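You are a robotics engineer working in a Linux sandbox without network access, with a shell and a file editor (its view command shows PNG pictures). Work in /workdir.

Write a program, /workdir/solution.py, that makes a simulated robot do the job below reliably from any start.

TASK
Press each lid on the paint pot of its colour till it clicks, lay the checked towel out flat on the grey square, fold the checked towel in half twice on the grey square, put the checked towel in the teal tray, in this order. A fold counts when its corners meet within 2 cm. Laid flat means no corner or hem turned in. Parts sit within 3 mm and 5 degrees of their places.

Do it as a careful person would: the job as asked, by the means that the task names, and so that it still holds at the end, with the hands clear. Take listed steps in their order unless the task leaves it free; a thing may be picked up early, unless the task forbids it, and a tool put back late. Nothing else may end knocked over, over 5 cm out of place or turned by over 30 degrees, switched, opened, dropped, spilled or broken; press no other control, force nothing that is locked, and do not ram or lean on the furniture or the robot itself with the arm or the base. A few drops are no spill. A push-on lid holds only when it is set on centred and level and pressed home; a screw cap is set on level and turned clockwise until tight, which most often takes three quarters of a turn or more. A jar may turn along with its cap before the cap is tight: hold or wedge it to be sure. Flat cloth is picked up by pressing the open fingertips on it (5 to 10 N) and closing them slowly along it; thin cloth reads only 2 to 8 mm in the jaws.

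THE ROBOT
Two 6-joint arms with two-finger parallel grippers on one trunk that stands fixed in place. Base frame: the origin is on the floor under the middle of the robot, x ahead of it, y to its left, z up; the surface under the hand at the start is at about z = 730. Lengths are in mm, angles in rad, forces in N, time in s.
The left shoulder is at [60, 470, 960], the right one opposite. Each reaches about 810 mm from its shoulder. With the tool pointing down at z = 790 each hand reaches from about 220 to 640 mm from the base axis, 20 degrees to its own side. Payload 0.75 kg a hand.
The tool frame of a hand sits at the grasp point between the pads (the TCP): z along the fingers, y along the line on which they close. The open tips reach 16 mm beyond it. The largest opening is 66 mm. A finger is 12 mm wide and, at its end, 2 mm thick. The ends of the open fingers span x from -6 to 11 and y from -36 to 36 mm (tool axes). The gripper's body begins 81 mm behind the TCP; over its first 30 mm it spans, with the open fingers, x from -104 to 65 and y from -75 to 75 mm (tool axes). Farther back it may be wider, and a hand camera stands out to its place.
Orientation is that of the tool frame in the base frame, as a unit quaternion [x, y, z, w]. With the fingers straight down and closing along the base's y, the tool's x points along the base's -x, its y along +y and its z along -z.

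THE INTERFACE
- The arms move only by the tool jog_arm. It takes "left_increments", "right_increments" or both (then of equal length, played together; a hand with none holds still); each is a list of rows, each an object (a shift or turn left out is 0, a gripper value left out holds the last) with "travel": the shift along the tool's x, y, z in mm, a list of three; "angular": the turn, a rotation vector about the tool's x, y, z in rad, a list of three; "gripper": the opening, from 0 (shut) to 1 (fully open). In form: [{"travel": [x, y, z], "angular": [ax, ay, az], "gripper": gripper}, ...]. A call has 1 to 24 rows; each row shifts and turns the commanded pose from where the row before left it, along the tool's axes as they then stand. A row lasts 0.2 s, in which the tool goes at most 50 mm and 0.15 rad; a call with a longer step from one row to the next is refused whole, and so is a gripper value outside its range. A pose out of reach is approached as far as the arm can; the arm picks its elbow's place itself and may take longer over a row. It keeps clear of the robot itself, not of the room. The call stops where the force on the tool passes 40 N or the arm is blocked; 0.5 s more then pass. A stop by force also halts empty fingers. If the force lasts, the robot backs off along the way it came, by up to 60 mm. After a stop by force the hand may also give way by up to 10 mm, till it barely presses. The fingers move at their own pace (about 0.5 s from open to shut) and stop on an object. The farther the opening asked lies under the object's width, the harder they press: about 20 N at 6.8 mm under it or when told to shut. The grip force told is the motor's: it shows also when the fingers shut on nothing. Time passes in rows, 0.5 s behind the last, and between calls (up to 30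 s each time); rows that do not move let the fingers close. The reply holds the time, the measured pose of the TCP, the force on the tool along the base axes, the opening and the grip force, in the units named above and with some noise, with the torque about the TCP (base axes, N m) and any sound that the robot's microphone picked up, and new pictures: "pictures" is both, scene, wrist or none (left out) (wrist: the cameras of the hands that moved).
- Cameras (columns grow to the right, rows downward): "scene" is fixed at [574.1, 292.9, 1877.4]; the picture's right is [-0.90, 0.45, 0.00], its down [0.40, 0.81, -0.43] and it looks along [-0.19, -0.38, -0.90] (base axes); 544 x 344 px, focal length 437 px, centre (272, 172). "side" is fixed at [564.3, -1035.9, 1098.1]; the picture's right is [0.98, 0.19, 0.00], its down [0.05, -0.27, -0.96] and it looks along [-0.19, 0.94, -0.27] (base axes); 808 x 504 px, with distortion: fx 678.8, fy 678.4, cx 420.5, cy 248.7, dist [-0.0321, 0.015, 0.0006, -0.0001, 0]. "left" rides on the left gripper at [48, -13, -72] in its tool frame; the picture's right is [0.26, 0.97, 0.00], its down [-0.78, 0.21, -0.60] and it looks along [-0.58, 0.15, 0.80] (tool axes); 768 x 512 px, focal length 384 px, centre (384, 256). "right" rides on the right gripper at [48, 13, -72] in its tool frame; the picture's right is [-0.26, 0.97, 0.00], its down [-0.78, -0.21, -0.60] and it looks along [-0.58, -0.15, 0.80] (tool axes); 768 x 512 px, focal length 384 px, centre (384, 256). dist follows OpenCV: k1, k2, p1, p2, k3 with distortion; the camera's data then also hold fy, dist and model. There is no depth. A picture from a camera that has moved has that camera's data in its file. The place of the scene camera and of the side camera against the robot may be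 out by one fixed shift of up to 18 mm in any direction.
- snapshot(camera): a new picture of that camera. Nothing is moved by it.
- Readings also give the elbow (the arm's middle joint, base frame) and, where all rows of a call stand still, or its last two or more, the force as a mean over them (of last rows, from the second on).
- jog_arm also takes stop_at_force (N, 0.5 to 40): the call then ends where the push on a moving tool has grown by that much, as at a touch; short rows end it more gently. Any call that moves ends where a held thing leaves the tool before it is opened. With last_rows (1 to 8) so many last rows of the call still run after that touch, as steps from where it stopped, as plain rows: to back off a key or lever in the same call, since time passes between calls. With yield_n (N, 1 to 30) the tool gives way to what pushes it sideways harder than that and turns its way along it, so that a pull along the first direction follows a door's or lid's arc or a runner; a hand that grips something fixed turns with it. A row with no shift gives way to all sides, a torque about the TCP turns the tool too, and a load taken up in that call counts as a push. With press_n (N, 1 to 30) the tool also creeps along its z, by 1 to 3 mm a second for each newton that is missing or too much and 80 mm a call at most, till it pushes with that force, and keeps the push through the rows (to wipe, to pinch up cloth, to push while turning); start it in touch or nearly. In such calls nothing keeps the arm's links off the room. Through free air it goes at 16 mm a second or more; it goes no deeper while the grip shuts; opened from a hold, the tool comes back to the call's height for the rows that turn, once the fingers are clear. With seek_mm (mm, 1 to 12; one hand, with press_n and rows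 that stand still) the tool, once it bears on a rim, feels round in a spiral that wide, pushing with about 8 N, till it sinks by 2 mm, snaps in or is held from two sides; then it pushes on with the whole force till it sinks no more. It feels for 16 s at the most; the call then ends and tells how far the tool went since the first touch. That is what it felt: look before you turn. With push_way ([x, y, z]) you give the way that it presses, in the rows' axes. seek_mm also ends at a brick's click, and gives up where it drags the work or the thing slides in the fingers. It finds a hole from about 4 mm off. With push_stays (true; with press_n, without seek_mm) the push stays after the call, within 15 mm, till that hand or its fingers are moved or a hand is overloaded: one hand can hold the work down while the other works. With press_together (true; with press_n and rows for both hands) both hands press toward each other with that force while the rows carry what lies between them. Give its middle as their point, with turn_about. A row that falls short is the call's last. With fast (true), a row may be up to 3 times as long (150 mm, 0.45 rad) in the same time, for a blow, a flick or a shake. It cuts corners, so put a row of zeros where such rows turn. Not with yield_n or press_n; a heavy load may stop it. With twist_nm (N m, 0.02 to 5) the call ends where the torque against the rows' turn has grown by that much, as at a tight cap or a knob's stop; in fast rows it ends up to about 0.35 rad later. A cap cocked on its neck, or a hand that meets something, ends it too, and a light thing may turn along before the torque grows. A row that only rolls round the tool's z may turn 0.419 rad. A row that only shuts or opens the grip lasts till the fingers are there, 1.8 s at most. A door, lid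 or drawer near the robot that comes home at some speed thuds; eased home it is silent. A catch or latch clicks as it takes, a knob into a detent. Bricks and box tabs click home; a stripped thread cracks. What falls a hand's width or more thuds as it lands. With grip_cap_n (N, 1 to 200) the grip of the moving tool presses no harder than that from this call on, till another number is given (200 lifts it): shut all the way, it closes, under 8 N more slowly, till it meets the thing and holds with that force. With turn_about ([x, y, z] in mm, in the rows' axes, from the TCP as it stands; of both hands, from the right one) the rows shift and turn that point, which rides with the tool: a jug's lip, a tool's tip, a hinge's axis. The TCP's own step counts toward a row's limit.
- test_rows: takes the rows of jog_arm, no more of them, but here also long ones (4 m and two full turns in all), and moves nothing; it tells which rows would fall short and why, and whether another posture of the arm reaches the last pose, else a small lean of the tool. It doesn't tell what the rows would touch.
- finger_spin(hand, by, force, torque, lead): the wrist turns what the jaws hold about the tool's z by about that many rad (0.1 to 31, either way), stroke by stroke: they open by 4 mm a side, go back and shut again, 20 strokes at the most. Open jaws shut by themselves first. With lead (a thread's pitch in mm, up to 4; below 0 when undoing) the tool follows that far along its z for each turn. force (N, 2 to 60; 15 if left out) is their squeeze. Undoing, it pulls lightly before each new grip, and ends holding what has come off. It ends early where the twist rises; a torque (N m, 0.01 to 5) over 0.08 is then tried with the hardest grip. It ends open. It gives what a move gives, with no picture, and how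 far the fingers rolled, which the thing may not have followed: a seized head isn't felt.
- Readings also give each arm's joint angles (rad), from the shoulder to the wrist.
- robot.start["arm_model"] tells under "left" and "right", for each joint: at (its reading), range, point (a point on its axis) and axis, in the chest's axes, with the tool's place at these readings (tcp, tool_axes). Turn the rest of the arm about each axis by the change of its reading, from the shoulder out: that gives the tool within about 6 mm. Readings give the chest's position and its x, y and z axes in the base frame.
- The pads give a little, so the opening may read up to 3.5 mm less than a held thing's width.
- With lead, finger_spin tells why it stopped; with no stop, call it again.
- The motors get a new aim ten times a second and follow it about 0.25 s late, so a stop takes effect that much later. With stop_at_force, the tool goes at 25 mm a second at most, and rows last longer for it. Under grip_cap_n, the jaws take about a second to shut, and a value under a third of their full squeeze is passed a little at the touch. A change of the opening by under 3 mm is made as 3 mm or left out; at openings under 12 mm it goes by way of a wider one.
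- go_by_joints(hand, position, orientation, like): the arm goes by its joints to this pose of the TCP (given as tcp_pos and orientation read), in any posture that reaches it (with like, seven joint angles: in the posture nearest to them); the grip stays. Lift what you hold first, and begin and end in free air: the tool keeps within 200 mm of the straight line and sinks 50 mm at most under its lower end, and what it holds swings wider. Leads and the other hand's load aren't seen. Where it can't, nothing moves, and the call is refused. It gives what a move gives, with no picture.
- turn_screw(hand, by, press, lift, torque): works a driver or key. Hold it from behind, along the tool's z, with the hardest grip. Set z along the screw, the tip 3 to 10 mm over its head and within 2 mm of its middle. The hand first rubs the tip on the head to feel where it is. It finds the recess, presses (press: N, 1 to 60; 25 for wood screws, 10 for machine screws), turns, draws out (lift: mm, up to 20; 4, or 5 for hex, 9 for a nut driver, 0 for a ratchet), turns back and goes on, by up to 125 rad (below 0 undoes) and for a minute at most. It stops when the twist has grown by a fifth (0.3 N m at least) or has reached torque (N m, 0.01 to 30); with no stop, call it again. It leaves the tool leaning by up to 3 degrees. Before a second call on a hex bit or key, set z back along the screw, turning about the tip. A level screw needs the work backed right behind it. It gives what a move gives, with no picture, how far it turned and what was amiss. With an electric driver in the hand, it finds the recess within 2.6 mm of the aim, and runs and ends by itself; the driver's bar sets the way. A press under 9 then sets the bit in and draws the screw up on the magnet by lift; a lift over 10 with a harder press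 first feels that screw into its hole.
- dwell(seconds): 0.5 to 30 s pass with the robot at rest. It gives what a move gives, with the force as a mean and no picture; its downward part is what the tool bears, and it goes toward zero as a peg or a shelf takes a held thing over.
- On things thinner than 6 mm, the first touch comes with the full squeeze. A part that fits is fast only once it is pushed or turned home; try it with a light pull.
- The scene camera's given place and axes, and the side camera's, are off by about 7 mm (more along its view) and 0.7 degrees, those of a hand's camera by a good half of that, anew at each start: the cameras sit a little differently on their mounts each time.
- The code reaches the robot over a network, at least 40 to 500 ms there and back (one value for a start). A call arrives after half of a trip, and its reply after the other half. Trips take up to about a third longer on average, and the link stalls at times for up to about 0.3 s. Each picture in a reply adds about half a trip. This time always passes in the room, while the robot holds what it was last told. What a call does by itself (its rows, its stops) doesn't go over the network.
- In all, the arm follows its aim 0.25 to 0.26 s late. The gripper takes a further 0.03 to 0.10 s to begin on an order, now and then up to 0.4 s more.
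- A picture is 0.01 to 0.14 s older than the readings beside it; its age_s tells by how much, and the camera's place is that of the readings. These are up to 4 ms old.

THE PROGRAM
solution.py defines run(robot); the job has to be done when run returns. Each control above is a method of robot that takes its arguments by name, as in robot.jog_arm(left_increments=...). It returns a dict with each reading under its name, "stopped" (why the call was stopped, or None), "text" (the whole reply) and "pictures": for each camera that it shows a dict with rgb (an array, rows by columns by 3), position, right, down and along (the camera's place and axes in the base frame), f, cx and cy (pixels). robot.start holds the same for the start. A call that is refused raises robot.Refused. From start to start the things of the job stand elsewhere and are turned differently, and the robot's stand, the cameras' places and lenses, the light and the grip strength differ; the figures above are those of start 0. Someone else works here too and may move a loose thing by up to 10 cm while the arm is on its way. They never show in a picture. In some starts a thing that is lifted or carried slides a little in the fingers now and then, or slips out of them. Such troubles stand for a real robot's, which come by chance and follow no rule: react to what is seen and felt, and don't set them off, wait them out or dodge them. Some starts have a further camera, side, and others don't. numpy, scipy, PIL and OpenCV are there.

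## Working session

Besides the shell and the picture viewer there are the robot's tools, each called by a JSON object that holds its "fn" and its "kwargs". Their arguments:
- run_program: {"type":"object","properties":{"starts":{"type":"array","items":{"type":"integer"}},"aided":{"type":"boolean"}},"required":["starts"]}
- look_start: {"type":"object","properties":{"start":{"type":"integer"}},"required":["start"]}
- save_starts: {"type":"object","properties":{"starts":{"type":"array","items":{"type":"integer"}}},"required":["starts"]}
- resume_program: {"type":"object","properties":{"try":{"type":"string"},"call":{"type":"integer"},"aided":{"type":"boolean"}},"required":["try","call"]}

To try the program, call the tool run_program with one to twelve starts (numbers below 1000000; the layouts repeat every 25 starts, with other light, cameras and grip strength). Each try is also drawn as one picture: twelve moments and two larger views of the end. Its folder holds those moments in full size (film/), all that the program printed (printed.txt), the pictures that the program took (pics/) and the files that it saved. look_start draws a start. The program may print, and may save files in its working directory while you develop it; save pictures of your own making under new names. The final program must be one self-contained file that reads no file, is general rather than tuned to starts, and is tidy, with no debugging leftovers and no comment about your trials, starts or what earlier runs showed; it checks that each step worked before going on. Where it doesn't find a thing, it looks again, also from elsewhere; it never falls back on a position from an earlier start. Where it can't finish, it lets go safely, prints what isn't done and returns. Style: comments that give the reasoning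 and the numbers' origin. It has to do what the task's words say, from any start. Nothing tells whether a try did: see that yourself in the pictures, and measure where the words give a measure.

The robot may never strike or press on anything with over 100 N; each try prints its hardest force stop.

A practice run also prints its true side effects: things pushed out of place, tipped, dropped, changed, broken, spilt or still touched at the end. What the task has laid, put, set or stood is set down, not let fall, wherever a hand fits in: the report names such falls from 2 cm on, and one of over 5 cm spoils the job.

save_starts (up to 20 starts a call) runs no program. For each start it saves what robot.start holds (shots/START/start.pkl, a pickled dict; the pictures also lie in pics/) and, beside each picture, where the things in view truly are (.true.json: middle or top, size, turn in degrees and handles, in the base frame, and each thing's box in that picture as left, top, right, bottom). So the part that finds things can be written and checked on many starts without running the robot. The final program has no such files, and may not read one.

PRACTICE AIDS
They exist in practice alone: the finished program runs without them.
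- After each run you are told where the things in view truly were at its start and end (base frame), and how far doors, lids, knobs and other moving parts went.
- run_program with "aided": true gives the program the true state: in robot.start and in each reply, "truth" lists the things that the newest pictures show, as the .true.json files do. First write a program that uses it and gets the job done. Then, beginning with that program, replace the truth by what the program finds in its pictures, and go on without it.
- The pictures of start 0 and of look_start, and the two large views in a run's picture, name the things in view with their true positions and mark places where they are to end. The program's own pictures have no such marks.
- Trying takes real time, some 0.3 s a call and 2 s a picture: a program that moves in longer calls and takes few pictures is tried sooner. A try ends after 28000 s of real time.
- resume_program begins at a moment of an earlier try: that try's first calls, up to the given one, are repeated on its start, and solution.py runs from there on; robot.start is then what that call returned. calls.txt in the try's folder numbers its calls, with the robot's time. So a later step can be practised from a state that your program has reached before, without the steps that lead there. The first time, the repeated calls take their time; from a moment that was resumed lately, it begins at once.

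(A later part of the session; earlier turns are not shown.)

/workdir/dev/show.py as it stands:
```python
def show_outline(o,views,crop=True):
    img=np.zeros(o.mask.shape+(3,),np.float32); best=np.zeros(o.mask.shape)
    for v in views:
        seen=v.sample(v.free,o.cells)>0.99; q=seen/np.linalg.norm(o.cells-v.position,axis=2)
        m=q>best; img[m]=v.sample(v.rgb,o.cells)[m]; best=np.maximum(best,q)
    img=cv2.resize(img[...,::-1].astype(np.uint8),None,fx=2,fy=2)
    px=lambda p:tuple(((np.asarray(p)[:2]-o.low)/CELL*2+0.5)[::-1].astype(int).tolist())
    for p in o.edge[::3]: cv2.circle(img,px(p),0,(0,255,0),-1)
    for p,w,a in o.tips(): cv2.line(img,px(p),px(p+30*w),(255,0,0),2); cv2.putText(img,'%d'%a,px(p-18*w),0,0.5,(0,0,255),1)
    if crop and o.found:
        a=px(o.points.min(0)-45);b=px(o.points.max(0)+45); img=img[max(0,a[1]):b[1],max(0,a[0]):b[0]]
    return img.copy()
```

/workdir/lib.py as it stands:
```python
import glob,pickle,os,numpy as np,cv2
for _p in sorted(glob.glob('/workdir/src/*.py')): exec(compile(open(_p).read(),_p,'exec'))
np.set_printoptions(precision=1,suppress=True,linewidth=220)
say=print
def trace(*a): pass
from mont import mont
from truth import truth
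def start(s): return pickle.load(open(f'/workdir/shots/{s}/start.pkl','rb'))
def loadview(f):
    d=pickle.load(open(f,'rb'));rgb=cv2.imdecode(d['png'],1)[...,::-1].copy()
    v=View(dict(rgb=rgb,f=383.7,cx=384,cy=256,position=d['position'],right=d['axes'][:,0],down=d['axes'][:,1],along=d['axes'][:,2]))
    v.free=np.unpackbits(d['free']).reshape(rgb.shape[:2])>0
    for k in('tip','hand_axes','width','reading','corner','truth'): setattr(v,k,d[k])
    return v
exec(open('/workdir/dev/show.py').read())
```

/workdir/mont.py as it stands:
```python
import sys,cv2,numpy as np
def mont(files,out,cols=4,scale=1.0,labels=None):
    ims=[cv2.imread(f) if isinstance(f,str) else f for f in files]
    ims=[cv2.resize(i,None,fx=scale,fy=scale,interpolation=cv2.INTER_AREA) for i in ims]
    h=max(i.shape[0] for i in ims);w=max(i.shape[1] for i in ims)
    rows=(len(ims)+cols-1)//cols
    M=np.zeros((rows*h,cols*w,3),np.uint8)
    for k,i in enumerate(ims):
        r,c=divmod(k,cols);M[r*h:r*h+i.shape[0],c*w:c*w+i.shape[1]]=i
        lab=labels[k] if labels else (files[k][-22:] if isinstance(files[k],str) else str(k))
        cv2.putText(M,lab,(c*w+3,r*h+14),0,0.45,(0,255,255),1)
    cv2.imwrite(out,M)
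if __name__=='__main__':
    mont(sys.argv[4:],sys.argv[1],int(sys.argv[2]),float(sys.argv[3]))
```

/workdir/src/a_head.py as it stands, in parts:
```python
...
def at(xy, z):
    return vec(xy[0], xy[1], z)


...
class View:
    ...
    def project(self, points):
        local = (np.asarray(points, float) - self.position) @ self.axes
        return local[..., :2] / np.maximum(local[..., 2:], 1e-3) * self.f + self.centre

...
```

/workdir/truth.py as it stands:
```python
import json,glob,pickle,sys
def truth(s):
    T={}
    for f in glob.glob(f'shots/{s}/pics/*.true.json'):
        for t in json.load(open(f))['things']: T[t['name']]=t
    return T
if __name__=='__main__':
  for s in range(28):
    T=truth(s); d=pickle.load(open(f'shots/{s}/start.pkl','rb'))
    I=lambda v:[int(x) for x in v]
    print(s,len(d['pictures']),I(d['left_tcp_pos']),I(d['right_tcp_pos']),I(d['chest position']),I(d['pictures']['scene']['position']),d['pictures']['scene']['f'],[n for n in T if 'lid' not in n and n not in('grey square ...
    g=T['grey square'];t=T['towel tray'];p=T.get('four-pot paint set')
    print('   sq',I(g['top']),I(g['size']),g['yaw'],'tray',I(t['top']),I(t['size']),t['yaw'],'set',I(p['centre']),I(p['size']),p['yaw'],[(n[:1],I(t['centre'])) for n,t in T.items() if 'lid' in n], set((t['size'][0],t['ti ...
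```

View /workdir/tmp/m.png

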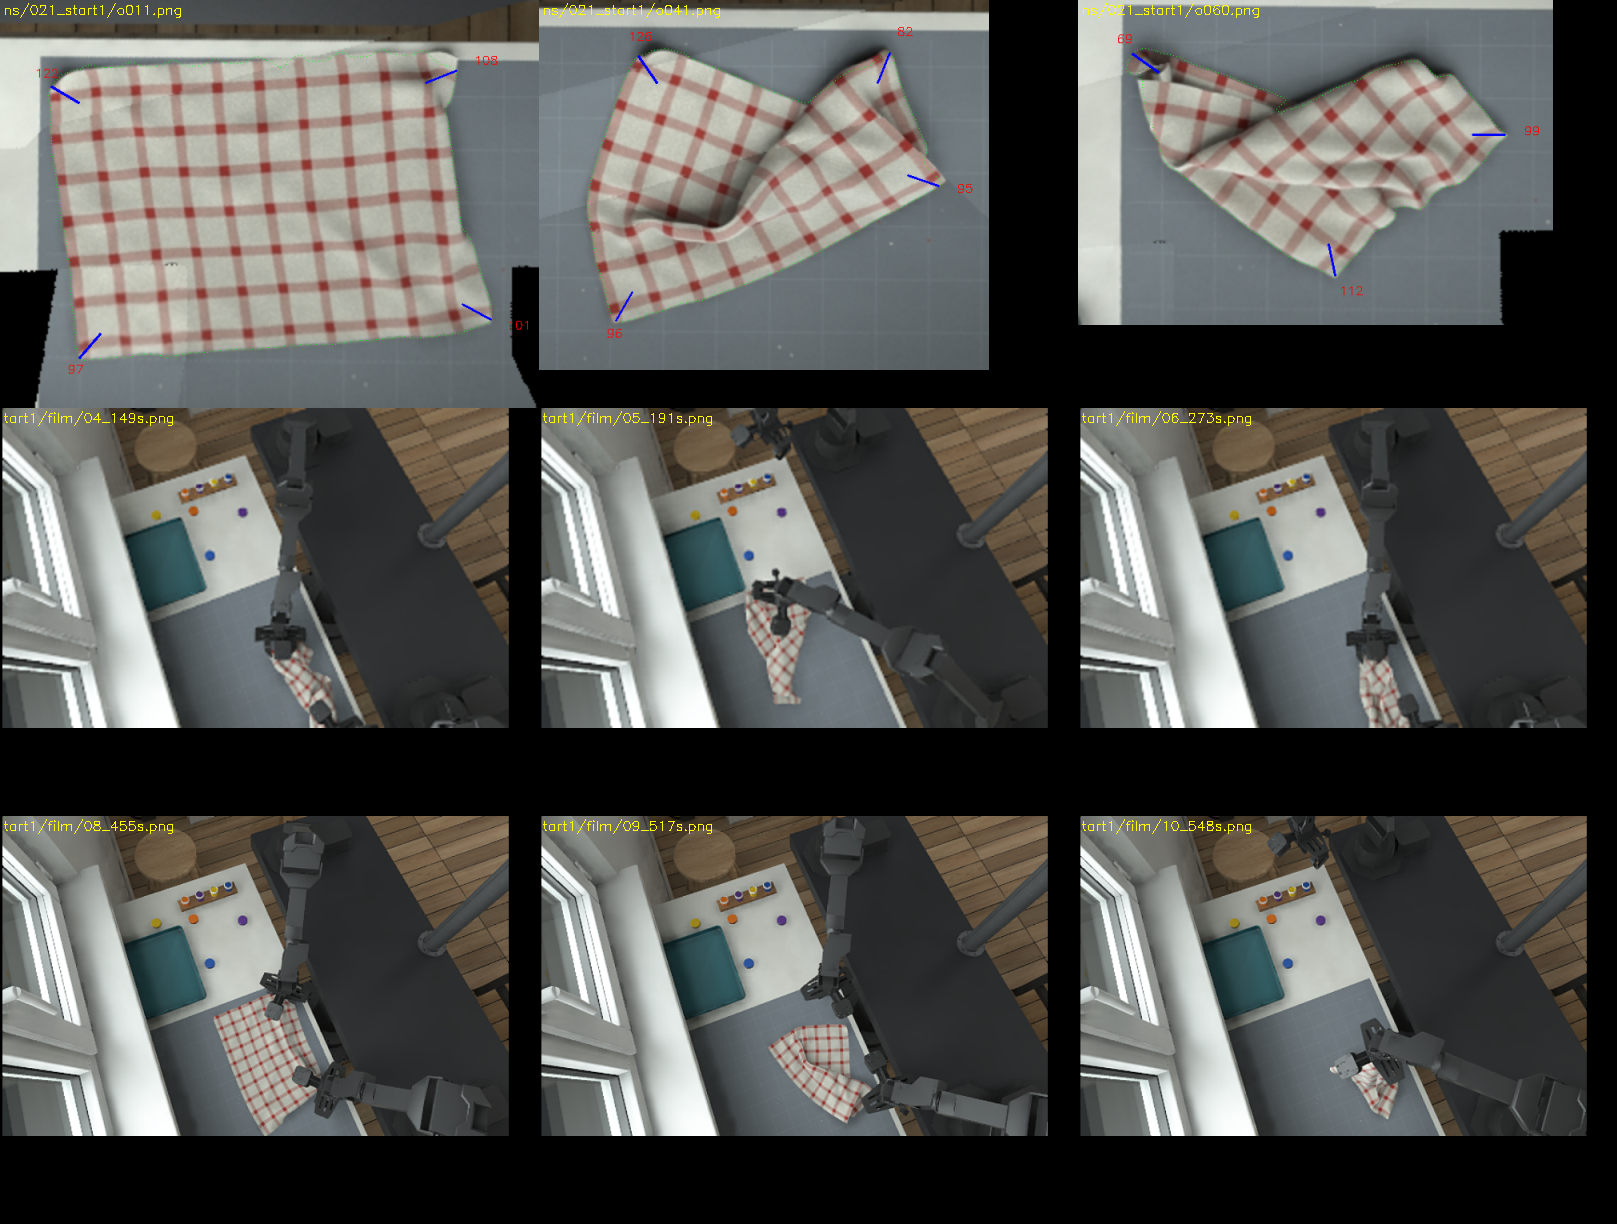

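```bash
cd /workdir && ls runs/021_start1/*.pkl; cat > tmp/t1.py <<'E'
exec(open('lib.py').read())
ims=[]
for n in ('v009_left','v011_left'):
    v=loadview(f'runs/021_start1/{n}.pkl')
    for c in ((24,15,10),(-3,390,10),(246,426,1),(130,410,1)):
        u=v.project(at(v.corner,730)+c).astype(int)
        if 20<u[0]<750 and 5<u[1]<500:
            im=cv2.getRectSubPix(np.ascontiguousarray(v.rgb[...,::-1]),(110,110),(float(u[0]),float(u[1]))); ims.append(cv2.resize(im,None,fx=3.5,fy=3.5,interpolation=cv2.INTER_CUBIC))
mont(ims,'tmp/m.png',4,1.0,[str(i) for i in range(len(ims))])
E
python3 -c "exec(open('tmp/t1.py').read())"
```

```text
runs/021_start1/v009_left.pkl
runs/021_start1/v011_left.pkl
runs/021_start1/v037_left.pkl
runs/021_start1/v039_left.pkl
runs/021_start1/v041_left.pkl
runs/021_start1/v058_left.pkl
runs/021_start1/v060_left.pkl
```

View /workdir/tmp/m.png

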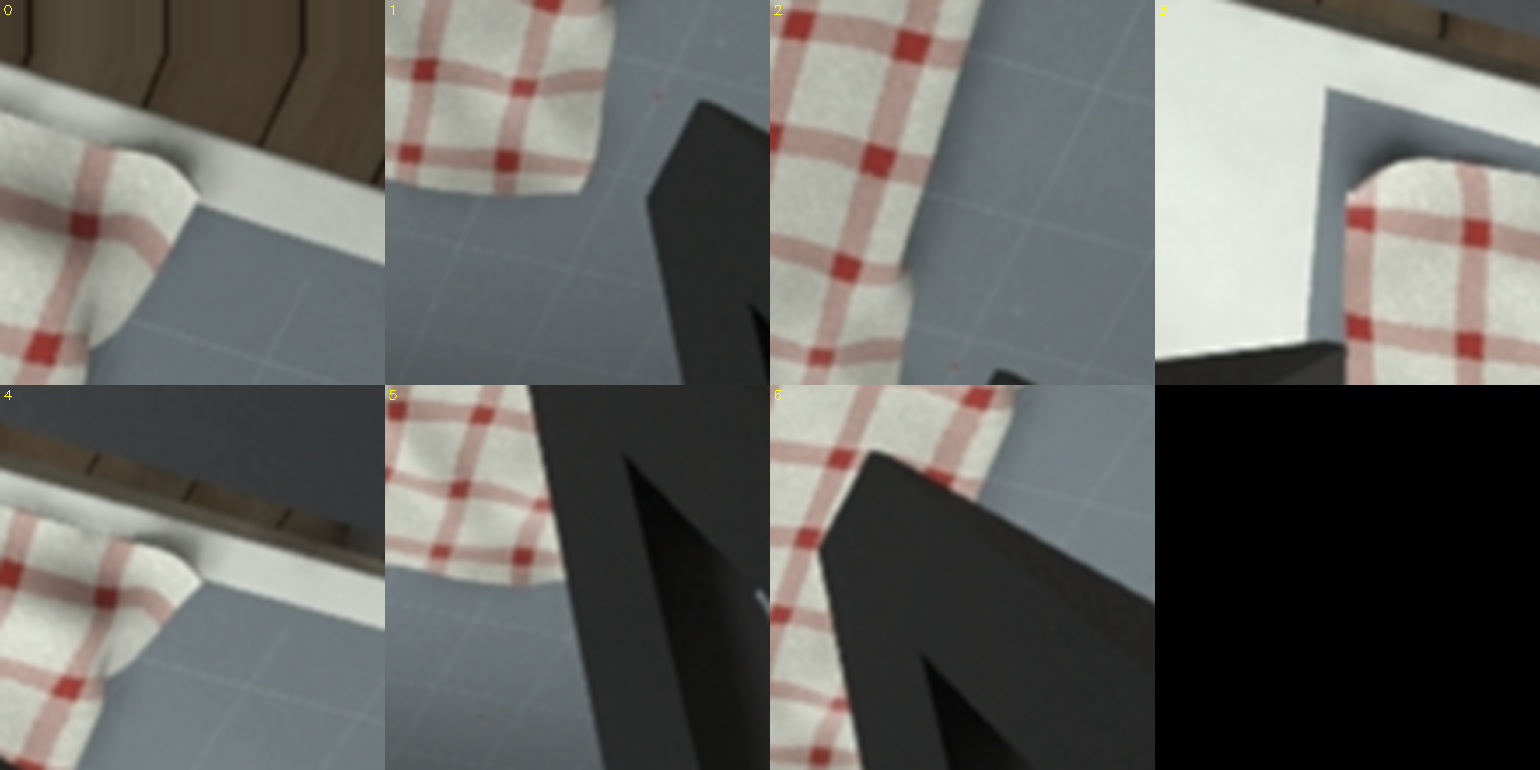

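```bash
cd /workdir; wc -l src/*.py dev/*.py; cat src/a_head.py
```

```text
   155 src/a_head.py
   322 src/b_arm.py
   168 src/c_square.py
   100 src/d_lidsee.py
   211 src/e_lids.py
   105 src/f_clothsee.py
   147 src/g_towel.py
    50 dev/devlog.py
    22 dev/e1.py
     2 dev/e10.py
     8 dev/e11.py
    34 dev/e12.py
    25 dev/e13.py
    29 dev/e14.py
    34 dev/e15.py
    11 dev/e16.py
    32 dev/e17.py
    19 dev/e2.py
    32 dev/e3.py
    20 dev/e4.py
    14 dev/e5.py
    10 dev/e6.py
    52 dev/e7.py
    13 dev/e8.py
    51 dev/e9.py
    60 dev/grid0.py
    67 dev/lib0.py
    89 dev/lib1.py
    12 dev/show.py
    31 dev/tw.py
  1925 total
"""Lids onto the paint pots; towel laid flat, folded twice and put in the tray.

Lengths are in mm and angles in degrees unless a name says otherwise. A hand's
pose is the point between its fingertips and the tool's axes, both as they
truly are: each arm is first calibrated on the grid of the grey square.
"""
import cv2
import numpy as np
from scipy import ndimage
from scipy.optimize import least_squares
from scipy.spatial.transform import Rotation

TABLE = 730.0
UP = np.array([0.0, 0.0, 1.0])
TIP = 16.0  # the fingertips lie this far beyond the TCP
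OPEN = 66.0  # the widest opening

# Sizes of the things, measured in the pictures.
SQUARE = np.array([500.0, 560.0])  # the grey square, along x and y
GRID = 50.0  # the pitch of its grid ...
GRID_START = np.array([35.0, 40.0])  # ... and its first lines, from the near right corner


class Unfinished(Exception):
    """A step cannot be completed."""


# ---------------------------------------------------------------- geometry

def vec(*values):
    return np.array(values, float)


def at(xy, z):
    return vec(xy[0], xy[1], z)


def norm(v):
    return float(np.linalg.norm(v))


def unit(v):
    return np.asarray(v, float) / max(norm(v), 1e-9)


def across(v):
    """The plane vector v turned a quarter turn to the left."""
    return vec(-v[1], v[0])


def bearing(v):
    return float(np.degrees(np.arctan2(v[1], v[0])))


def heading(angle):
    return vec(np.cos(np.radians(angle)), np.sin(np.radians(angle)))


def wrap(value, period=360.0):
    return (value + period / 2) % period - period / 2


def turn(rotvec):
    return Rotation.from_rotvec(rotvec).as_matrix()


def rotvec(matrix):
    return Rotation.from_matrix(matrix).as_rotvec()


def tool(yaw, lean=0.0, towards=None):
    """Tool axes with the hand camera facing yaw and the tips swung out by lean.

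    The tips swing towards yaw unless told otherwise, which keeps both at one height.
    """
    axis = -across(heading(yaw if towards is None else towards))
    return (turn(at(axis, 0) * np.radians(lean)) @ turn(UP * np.radians(yaw))
            @ np.diag([-1.0, 1.0, -1.0]))


def tilt_and_yaw(axes):
    """Tool axes split into a turn about a level axis (x and y, rad) and the yaw of the upright hand."""
    axis = np.cross(-UP, axes[:, 2])
    tilt = unit(axis) * np.arctan2(norm(axis), -axes[2, 2])
    return tilt[:2], bearing(-(turn(-tilt) @ axes)[:2, 0])


def white_of(pixels):
    """The colour of white under this light: the mean of the brighter, nearly grey pixels."""
    pixels = pixels.reshape(-1, 3)
    level = pixels.mean(1)
    greyish = (np.ptp(pixels, axis=1) < 0.22 * level) & (pixels.max(1) < 252)
    if greyish.sum() < 50:
        return np.full(3, 200.0)
    pixels, level = pixels[greyish], level[greyish]
    return pixels[level >= np.percentile(level, 70)].mean(0)


class View:
    """A picture with its camera's pose."""

    def __init__(self, picture):
        self.rgb = np.asarray(picture["rgb"])
        self.f = float(picture["f"])
        self.centre = vec(picture["cx"], picture["cy"]) - 0.5  # pixel middles are whole numbers here
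        self.position = np.array(picture["position"], float)
        self.axes = np.column_stack([picture["right"], picture["down"], picture["along"]]).astype(float)
        self.free = np.ones(self.rgb.shape[:2], bool)  # pixels that the robot does not hide
        self.white = white_of(self.rgb[::4, ::4].astype(np.float32))
        self.classes = None  # what it shows of the towel, once worked out

    def project(self, points):
        local = (np.asarray(points, float) - self.position) @ self.axes
        return local[..., :2] / np.maximum(local[..., 2:], 1e-3) * self.f + self.centre

    def hide(self, hulls):
        """Mark what lies behind the convex hulls of these sets of points as not seen."""
        hidden = np.zeros(self.free.shape, np.uint8)
        for hull in hulls:
            local = (hull - self.position) @ self.axes
            edges = np.concatenate([local + (other - local) * t for other in local for t in np.linspace(0, 1, 9)])
            edges = edges[edges[:, 2] > 4]  # the part in front of the lens
            if len(edges):
                outline = edges[:, :2] / edges[:, 2:] * self.f + self.centre
                cv2.fillConvexPoly(hidden, cv2.convexHull(outline.astype(np.int32)), 1)
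        self.free &= hidden == 0

    def rays(self, pixels):
        plane = (np.asarray(pixels, float) - self.centre) / self.f
        return np.concatenate([plane, np.ones_like(plane[..., :1])], -1) @ self.axes.T

    def on_plane(self, pixels, z):
        rays = self.rays(pixels)
        return self.position[:2] + rays[..., :2] * (z - self.position[2]) / np.minimum(rays[..., 2:], -1e-3)

    def pixels(self):
        rows, cols = np.indices(self.rgb.shape[:2])
        return np.dstack([cols, rows])

    @staticmethod
    def cells(low, high, cell, z):
        """Points of the plane z between two corners, indexed [x, y]."""
        x, y = np.meshgrid(np.arange(low[0], high[0], cell), np.arange(low[1], high[1], cell), indexing="ij")
        return np.dstack([x, y, np.full_like(x, z)])

    def sample(self, image, points):
        """An image of this view's size at the pixels of points; 0 outside."""
        uv = np.clip(self.project(points), -9, 9999).astype(np.float32)
        return cv2.remap(np.asarray(image, np.float32), uv if uv.ndim == 3 else uv[None], None, cv2.INTER_LINEAR)

    def from_above(self, low, high, cell=1.0, z=TABLE):
        """The plane z between two corners, and which of its cells are seen."""
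        points = self.cells(low, high, cell, z)
        return self.sample(self.rgb, points), self.sample(self.free, points) > 0.99
```

```bash
cd /workdir; cat src/b_arm.py
```

```text
# ---------------------------------------------------------------- the arms

JOINTS = [0, 1, 3, 4, 5, 6]  # the third of the seven readings belongs to no joint
# How far off the calibration's unknowns are likely to be: six joint zeros, the
# hand camera's turn and shift on its mount, and the shift of the whole arm.
SPREAD = np.r_[np.radians([1.5, 0.5, 0.6, 3, 2.5, 3]), np.radians([0.4] * 3), [4.0] * 3, 15, 15, 1.5]
# How far each joint trails its command, measured by stepping it to and fro.
FRICTION = np.radians([0.1, 0.3, 0.38, 0.15, 0.18, 0.1])
# From shoulder to wrist the links are 606 mm long. Short of 580 the elbow keeps
# enough bend to be steered, and short of 550 enough for fine work.
STRETCH, EASY_STRETCH = 580.0, 550.0
ROLL = 160.0  # the hand turns half a turn either way from the arm's bearing; this leaves a margin


class Arm:
    """One arm's kinematics, and the errors that lie between its readings and the truth."""

    def __init__(self, name, start):
        model = start["arm_model"][name]
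        chest = np.array(start["chest position"], float)
        self.name = name
        self.axis = np.array([unit(model["axis"][j]) for j in JOINTS])
        self.point = np.array([model["point"][j] for j in JOINTS]) + chest
        self.zero = np.array([model["at"][j] for j in JOINTS])
        self.range = np.array([model["range"][j] for j in JOINTS])
        self.tcp = np.array(model["tcp"]) + chest
        self.axes = Rotation.from_matrix(model["tool_axes"]).as_matrix()
        self.shoulder = self.point[1]
        self.error = np.zeros(len(SPREAD))
        self.sightings = []
        self.lead = np.zeros(6)  # by how much each joint's command is ahead of the joint
        self.update(start)

    def update(self, reply):
        self.read_tcp = np.array(reply[self.name + "_tcp_pos"], float)
        self.read_axes = Rotation.from_quat(reply[self.name + "_orientation"]).as_matrix()
        self.joints = np.array(reply[self.name + "_joint angles"], float)[JOINTS]
        self.elbow = np.array(reply[self.name + "_elbow"], float)
        self.width = reply[self.name + "_gripper_width"]
        self.squeeze = reply[self.name + "_grip_force"]
        self.force = np.array(reply[self.name + "_ft_force"], float)

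    def forward(self, joints):
        """The TCP, the tool's axes and the Jacobian at these joint angles."""
        spin, shift, axes, points = np.eye(3), np.zeros(3), [], []
        steps = turn(self.axis * (joints - self.zero)[:, None])
        for axis, point, step in zip(self.axis, self.point, steps):
            axes.append(spin @ axis)
            points.append(spin @ point + shift)
            shift = shift + spin @ (point - step @ point)
            spin = spin @ step
        tcp = spin @ self.tcp + shift
        return tcp, spin @ self.axes, np.vstack([np.cross(axes, tcp - np.array(points)).T, np.transpose(axes)])

    def inverse(self, tcp, axes):
        """Joint angles for a pose, elbow up, or None where it is out of reach."""
        way = tcp - 200 * axes[:, 2] - self.shoulder  # the wrist lies 200 mm behind the TCP
        waist = np.arctan2(way[1], way[0])
        roll = np.radians(wrap(bearing(axes[:2, 1]) - 90 - np.degrees(waist)))
        joints = vec(waist * self.axis[0, 2], 0.4, 1.7, 0, 1.0, roll * -self.axis[0, 2])
        weight = np.repeat([1.0, 200.0], 3)
        for _ in range(40):
            here, here_axes, jacobian = self.forward(joints)
            miss = np.r_[tcp - here, rotvec(axes @ here_axes.T)] * weight
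            if norm(miss) < 0.02:
                inside = np.all((joints > self.range[:, 0]) & (joints < self.range[:, 1]))
                return joints if inside else None
            jacobian = jacobian * weight[:, None]
            step = np.linalg.solve(jacobian.T @ jacobian + 4 * np.eye(6), jacobian.T @ miss)
            joints = joints + step * min(1.0, 0.4 / np.abs(step).max())
        return None

    def correction(self, joints, error=None):
        """The turn and shift that take a read pose to the true one at these joint angles."""
        error = self.error if error is None else error
        tcp, axes, _ = self.forward(joints)
        true_tcp, true_axes, _ = self.forward(joints + error[:6])
        spin = true_axes @ axes.T
        return spin, true_tcp + error[12:] - spin @ tcp

    def pose(self):
        spin, shift = self.correction(self.joints)
        axes = spin @ self.read_axes
        return spin @ self.read_tcp + shift + TIP * axes[:, 2], axes

    @property
    def tip(self):
        return self.pose()[0]

    def as_read(self, tip, axes):
        """What TCP and axes will read when the hand truly has this pose."""
        tcp = tip - TIP * axes[:, 2]
        joints = self.inverse(tcp - self.error[12:], axes)
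        spin, shift = self.correction(self.joints if joints is None else joints - self.error[:6])
        return spin.T @ (tcp - shift), spin.T @ axes

    def with_lead(self, poses):
        """The commands for a run of read poses: each joint is led by its friction, the way it is to go."""
        commands, last = [], None
        for tcp, axes in poses:
            joints = self.inverse(tcp, axes)
            if joints is not None:
                # The shoulder's friction grows with its load, and so with the reach.
                friction = FRICTION + np.eye(6)[1] * np.radians(0.0017) * norm((tcp - self.shoulder)[:2])
                if last is not None:
                    # A very small turn takes up only part of the lead, so that it cannot overshoot by much.
                    self.lead = np.clip(self.lead + 4 * (joints - last), -friction, friction)
                last = joints
            twist = self.forward(self.joints if last is None else last)[2] @ self.lead
            commands.append((tcp + twist[:3], turn(twist[3:]) @ axes))
        return commands

    def lean_for(self, tip, stretch=STRETCH):
        """The least lean with which the arm reaches tip."""
        needed = [norm(tip - (200 + TIP) * tool(self.bearing(tip), lean)[:, 2] - self.shoulder) for lean in range(71)]
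        return next((lean for lean, s in enumerate(needed) if s < stretch), int(np.argmin(needed)))

    def bearing(self, point):
        return bearing(np.asarray(point)[:2] - self.shoulder[:2])

    def reaching(self, tip, yaw=None):
        """A pose at tip, as upright as the reach allows and as near to yaw as the wrist's stops do."""
        towards = self.bearing(tip)
        roll = 0.0 if yaw is None else np.clip(wrap(yaw - towards), -ROLL, ROLL)
        return tip, tool(towards + roll, self.lean_for(tip), towards)

    def ends(self, start, end):
        """Two poses as position, tilt and yaw (rad), the yaw going the long way if the wrist's stop is in the short."""
        (tilt, yaw), (end_tilt, end_yaw) = tilt_and_yaw(start[1]), tilt_and_yaw(end[1])
        change, swing = wrap(end_yaw - yaw), self.bearing(end[0]) - self.bearing(start[0])
        if abs(change - swing) > 15:
            change = wrap(end_yaw - self.bearing(end[0])) - wrap(yaw - self.bearing(start[0])) + swing
        return np.r_[start[0], tilt, np.radians(yaw)], np.r_[end[0], end_tilt, np.radians(yaw + change)]

    def camera(self, reading, error=None):
        """The hand camera's true position and axes, from the readings that came with a picture."""
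        error = self.error if error is None else error
        joints, hand_axes, position, axes = reading
        spin, shift = self.correction(joints, error)
        return (spin @ (position + hand_axes @ error[9:12]) + shift,
                spin @ turn(hand_axes @ error[6:9]) @ axes)

    def hulls(self):
        """Sets of points whose convex hulls cover the fingers, the hand and the forearm."""
        tip, axes = self.pose()
        fingers = [[(x, side * (self.width / 2 + y), z - TIP) for z, xs, ys in FINGER for x in xs for y in ys]
                   for side in (-1, 1)]
        ball = 55 * np.vstack([np.eye(3), -np.eye(3)])
        forearm = np.vstack([tip - (200 + TIP) * axes[:, 2] + ball, self.elbow + ball])
        return [tip + np.array(points) @ axes.T for points in fingers + [HULL]] + [forearm]

    def view(self, picture, other):
        """A hand camera's picture with its true pose, and its fingers and the other arm masked out."""
        view = View(picture)
        view.reading = (self.joints, self.read_axes, view.position, view.axes)
        view.position, view.axes = self.camera(view.reading)
        view.tip, view.hand_axes = self.pose()
        view.hide(self.hulls()[:2] + other.hulls())
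        return view

    def calibrate(self, reading=None, position=None, axes=None):
        """Refit the errors, with one more sighting of where the camera truly was."""
        if reading is not None:
            self.sightings.append((reading, position, axes))

        def misses(scaled):
            out = [scaled]
            for reading, position, axes in self.sightings:
                model_position, model_axes = self.camera(reading, scaled * SPREAD)
                # The grid gives the camera to about 0.5 mm and 0.1 degrees.
                out += [(model_position - position) / 0.5, np.degrees(rotvec(model_axes @ axes.T)) / 0.1]
            return np.concatenate(out)

        self.error = least_squares(misses, self.error / SPREAD, loss="soft_l1", f_scale=3.0).x * SPREAD


# The fingers widen from the tips to their roots: tool z, then the spans in x and y.
FINGER = [(17.5, (-7.5, 9), (-1.5, 4)), (-45, (-34, 36), (-1.5, 24)), (-80, (-34, 36), (-1.5, 40))]

# The hand's outermost points in tool axes, from the fingertips: the box on its
# bracket, the finger rail, the camera and the wrist.
HULL = np.array([(x, side * y, z) for side in (-1, 1) for xs, y, zs in (
    ((-110, -65), 25, (-100, -151)), ((-22, 22), 75, (-97, -127)), ((65,), 30, (-78, -104)),
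    ((-35, 35), 35, (-160, -230))) for x in xs for z in zs])
# The room: the wall and its sill in x from the square's corner; the robot's own bench.
WALL, SILL, SILL_Z = 515.0, 462.0, 900.0
BENCH_X, BENCH_Z = 178.0, 832.0
OVER_ALL = 850.0  # fingertips at this height clear everything on the counter


class Rig:
    """Both arms, moved by their true poses."""

    def __init__(self, robot):
        self.robot = robot
        self.left, self.right = Arm("left", robot.start), Arm("right", robot.start)
        self.corner = None  # the grey square's near right corner
        self.snaps = 0  # how many have been heard

    def jog(self, rows, **options):
        """Play rows, given for each arm, in calls of at most 24."""
        count = max(len(r) for r in rows.values())
        for first in range(0, count, 24):
            reply = self.robot.jog_arm(
                **{arm.name + "_increments": r[first:first + 24] for arm, r in rows.items()}, **options)
            self.left.update(reply)
            self.right.update(reply)
            self.snaps += any(line.startswith("heard") and ("snap" in line or "click" in line)
                              for line in reply["text"].splitlines())
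            trace(self, rows, reply, options)
            if reply["stopped"]:
                for arm in rows:  # a stop sets the command to where the hand is
                    arm.lead = np.zeros(6)
                break
        return reply

    def move(self, paths, step=45.0, width=None, rest=0, **options):
        """Take each arm through its poses, starting from where it is read to be.

        The arms pass their n-th poses together; step is the most that a row of 0.2 s goes.
        """
        paths = {arm: path if isinstance(path, list) else [path] for arm, path in paths.items()}
        legs = [dict(zip(paths, goals)) for goals in zip(*paths.values())]
        poses = {arm: [(arm.read_tcp, arm.read_axes)] for arm in paths}
        for leg in legs:
            self.extend(poses, {arm: arm.as_read(*goal) for arm, goal in leg.items()}, step, 0.13)
        if len(legs) > 1 and any(arm.inverse(*pose) is None for arm in poses for pose in poses[arm]):
            # Rows are relative, so one that falls short would shift all later legs: start each afresh.
            for leg in legs:
                reply = self.move(leg, step, width, rest * (leg is legs[-1]), **options)
                if reply["stopped"]:
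                    break
            return reply
        led = {arm: arm.with_lead(poses[arm]) for arm in paths}
        commands = {arm: led[arm][:1] for arm in paths}
        for goals in list(zip(*led.values()))[1:]:
            self.extend(commands, dict(zip(led, goals)), 49.9, 0.145)  # the limits of a row
        rows = {arm: [{"travel": (axes.T @ (next_tcp - tcp)).tolist(), "angular": rotvec(axes.T @ next_axes).tolist()}
                      for (tcp, axes), (next_tcp, next_axes) in zip(path, path[1:])] + [{} for _ in range(rest)]
                for arm, path in commands.items()}
        if width is not None:
            for arm_rows in rows.values():
                arm_rows[0]["gripper"] = width / OPEN
        return self.jog(rows, **options)

    @staticmethod
    def extend(paths, goals, step, radians):
        """Continue each arm's list of poses to its goal, all in the same number of even steps."""
        ends = {arm: arm.ends(path[-1], goals[arm]) for arm, path in paths.items()}
        count = int(max(np.ceil(max(norm((end - start)[:3]) / step, norm((end - start)[3:]) / radians, 0.5))
                        for start, end in ends.values()))
        while True:
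            more = {arm: [(x[:3], turn(at(x[3:5], 0)) @ tool(np.degrees(x[5])))
                          for x in np.linspace(start, end, count + 1)] for arm, (start, end) in ends.items()}
            if all(norm(rotvec(a[1].T @ b[1])) <= radians for path in more.values() for a, b in zip(path, path[1:])):
                break
            count += 1
        for arm, path in more.items():
            paths[arm] += path[1:]

    def settle(self, poses, within=2.0, degrees=1.0, tries=5, **options):
        """Joint friction leaves a hand some mm short: ask for the rest until it is there."""
        for attempt in range(tries + 1):
            off = {}
            for arm, (tip, axes) in poses.items():
                here, here_axes = arm.pose()
                if norm(tip - here) > within or np.degrees(norm(rotvec(axes @ here_axes.T))) > degrees:
                    off[arm] = (tip, axes)
            if not off or attempt == tries:
                return not off
            self.move(off, step=20.0, **options)

    def room(self, arm, tip, axes):
        """By how many mm a pose is clear of the furniture and of the arm's own limits."""
        tcp = tip - TIP * axes[:, 2]
        joints = arm.inverse(tcp, axes)
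        if joints is None:
            return -100.0
        x, _, z = (tip + HULL @ axes.T).T
        ahead = self.corner[0] + np.where(z > SILL_Z - 20, SILL, WALL) - x
        behind = np.maximum(x - BENCH_X, z - BENCH_Z) + 8  # the robot keeps off its bench by itself
        stops = np.minimum(joints - arm.range[:, 0], arm.range[:, 1] - joints)
        return min(ahead.min(), behind.min(), z.min() - 755,  # the tray's rim
                   600 - norm(tcp - 200 * axes[:, 2] - arm.shoulder),
                   2 * np.degrees(stops.min()), np.degrees(abs(joints[4])))  # a straight wrist cannot be steered

    def best_axes(self, arm, tip, options):
        """Of (cost, axes) options the cheapest that has room at tip and on the last 45 mm before it."""
        best, least = None, np.inf
        for cost, axes in sorted(options, key=lambda option: option[0]):
            if cost < least:
                room = min(self.room(arm, tip - back * axes[:, 2], axes) for back in (0, 45))
                cost += 6 * max(0.0, 14 - room) + 30 * max(0.0, 5 - room)
                cost += max(0.0, norm(tip - (200 + TIP) * axes[:, 2] - arm.shoulder) - EASY_STRETCH)
                if cost < least:
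                    best, least = axes, cost
        return best

    def travel(self, arm, tip, axes, height=OVER_ALL, **options):
        """Go to a pose over the top of things, turning the hand only well away from sill and bench."""
        def stage(point):
            return vec(np.clip(point[0], 270, self.corner[0] + 300), point[1], max(point[2], height))

        here, here_axes = arm.pose()
        path = [(here - np.clip(height - here[2], 0, 45) * here_axes[:, 2], here_axes), (stage(here), here_axes),
                (stage(tip), axes), (tip, axes)]
        path = [pose for pose, before in zip(path, [(here, here_axes)] + path)
                if norm(pose[0] - before[0]) > 1 or pose[1] is not before[1]]
        return self.move({arm: path}, **options)

    def grip(self, arms, *widths, **options):
        return self.jog({arm: [{"gripper": w / OPEN} for w in widths] for arm in arms}, **options)

    def look(self, arm):
        """A picture from a hand at rest."""
        reply = self.jog({arm: [{}]}, pictures="wrist")
        return arm.view(reply["pictures"][arm.name], self.right if arm is self.left else self.left)

    def overview(self):
        return View(self.robot.snapshot(camera="scene")["pictures"]["scene"])
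```

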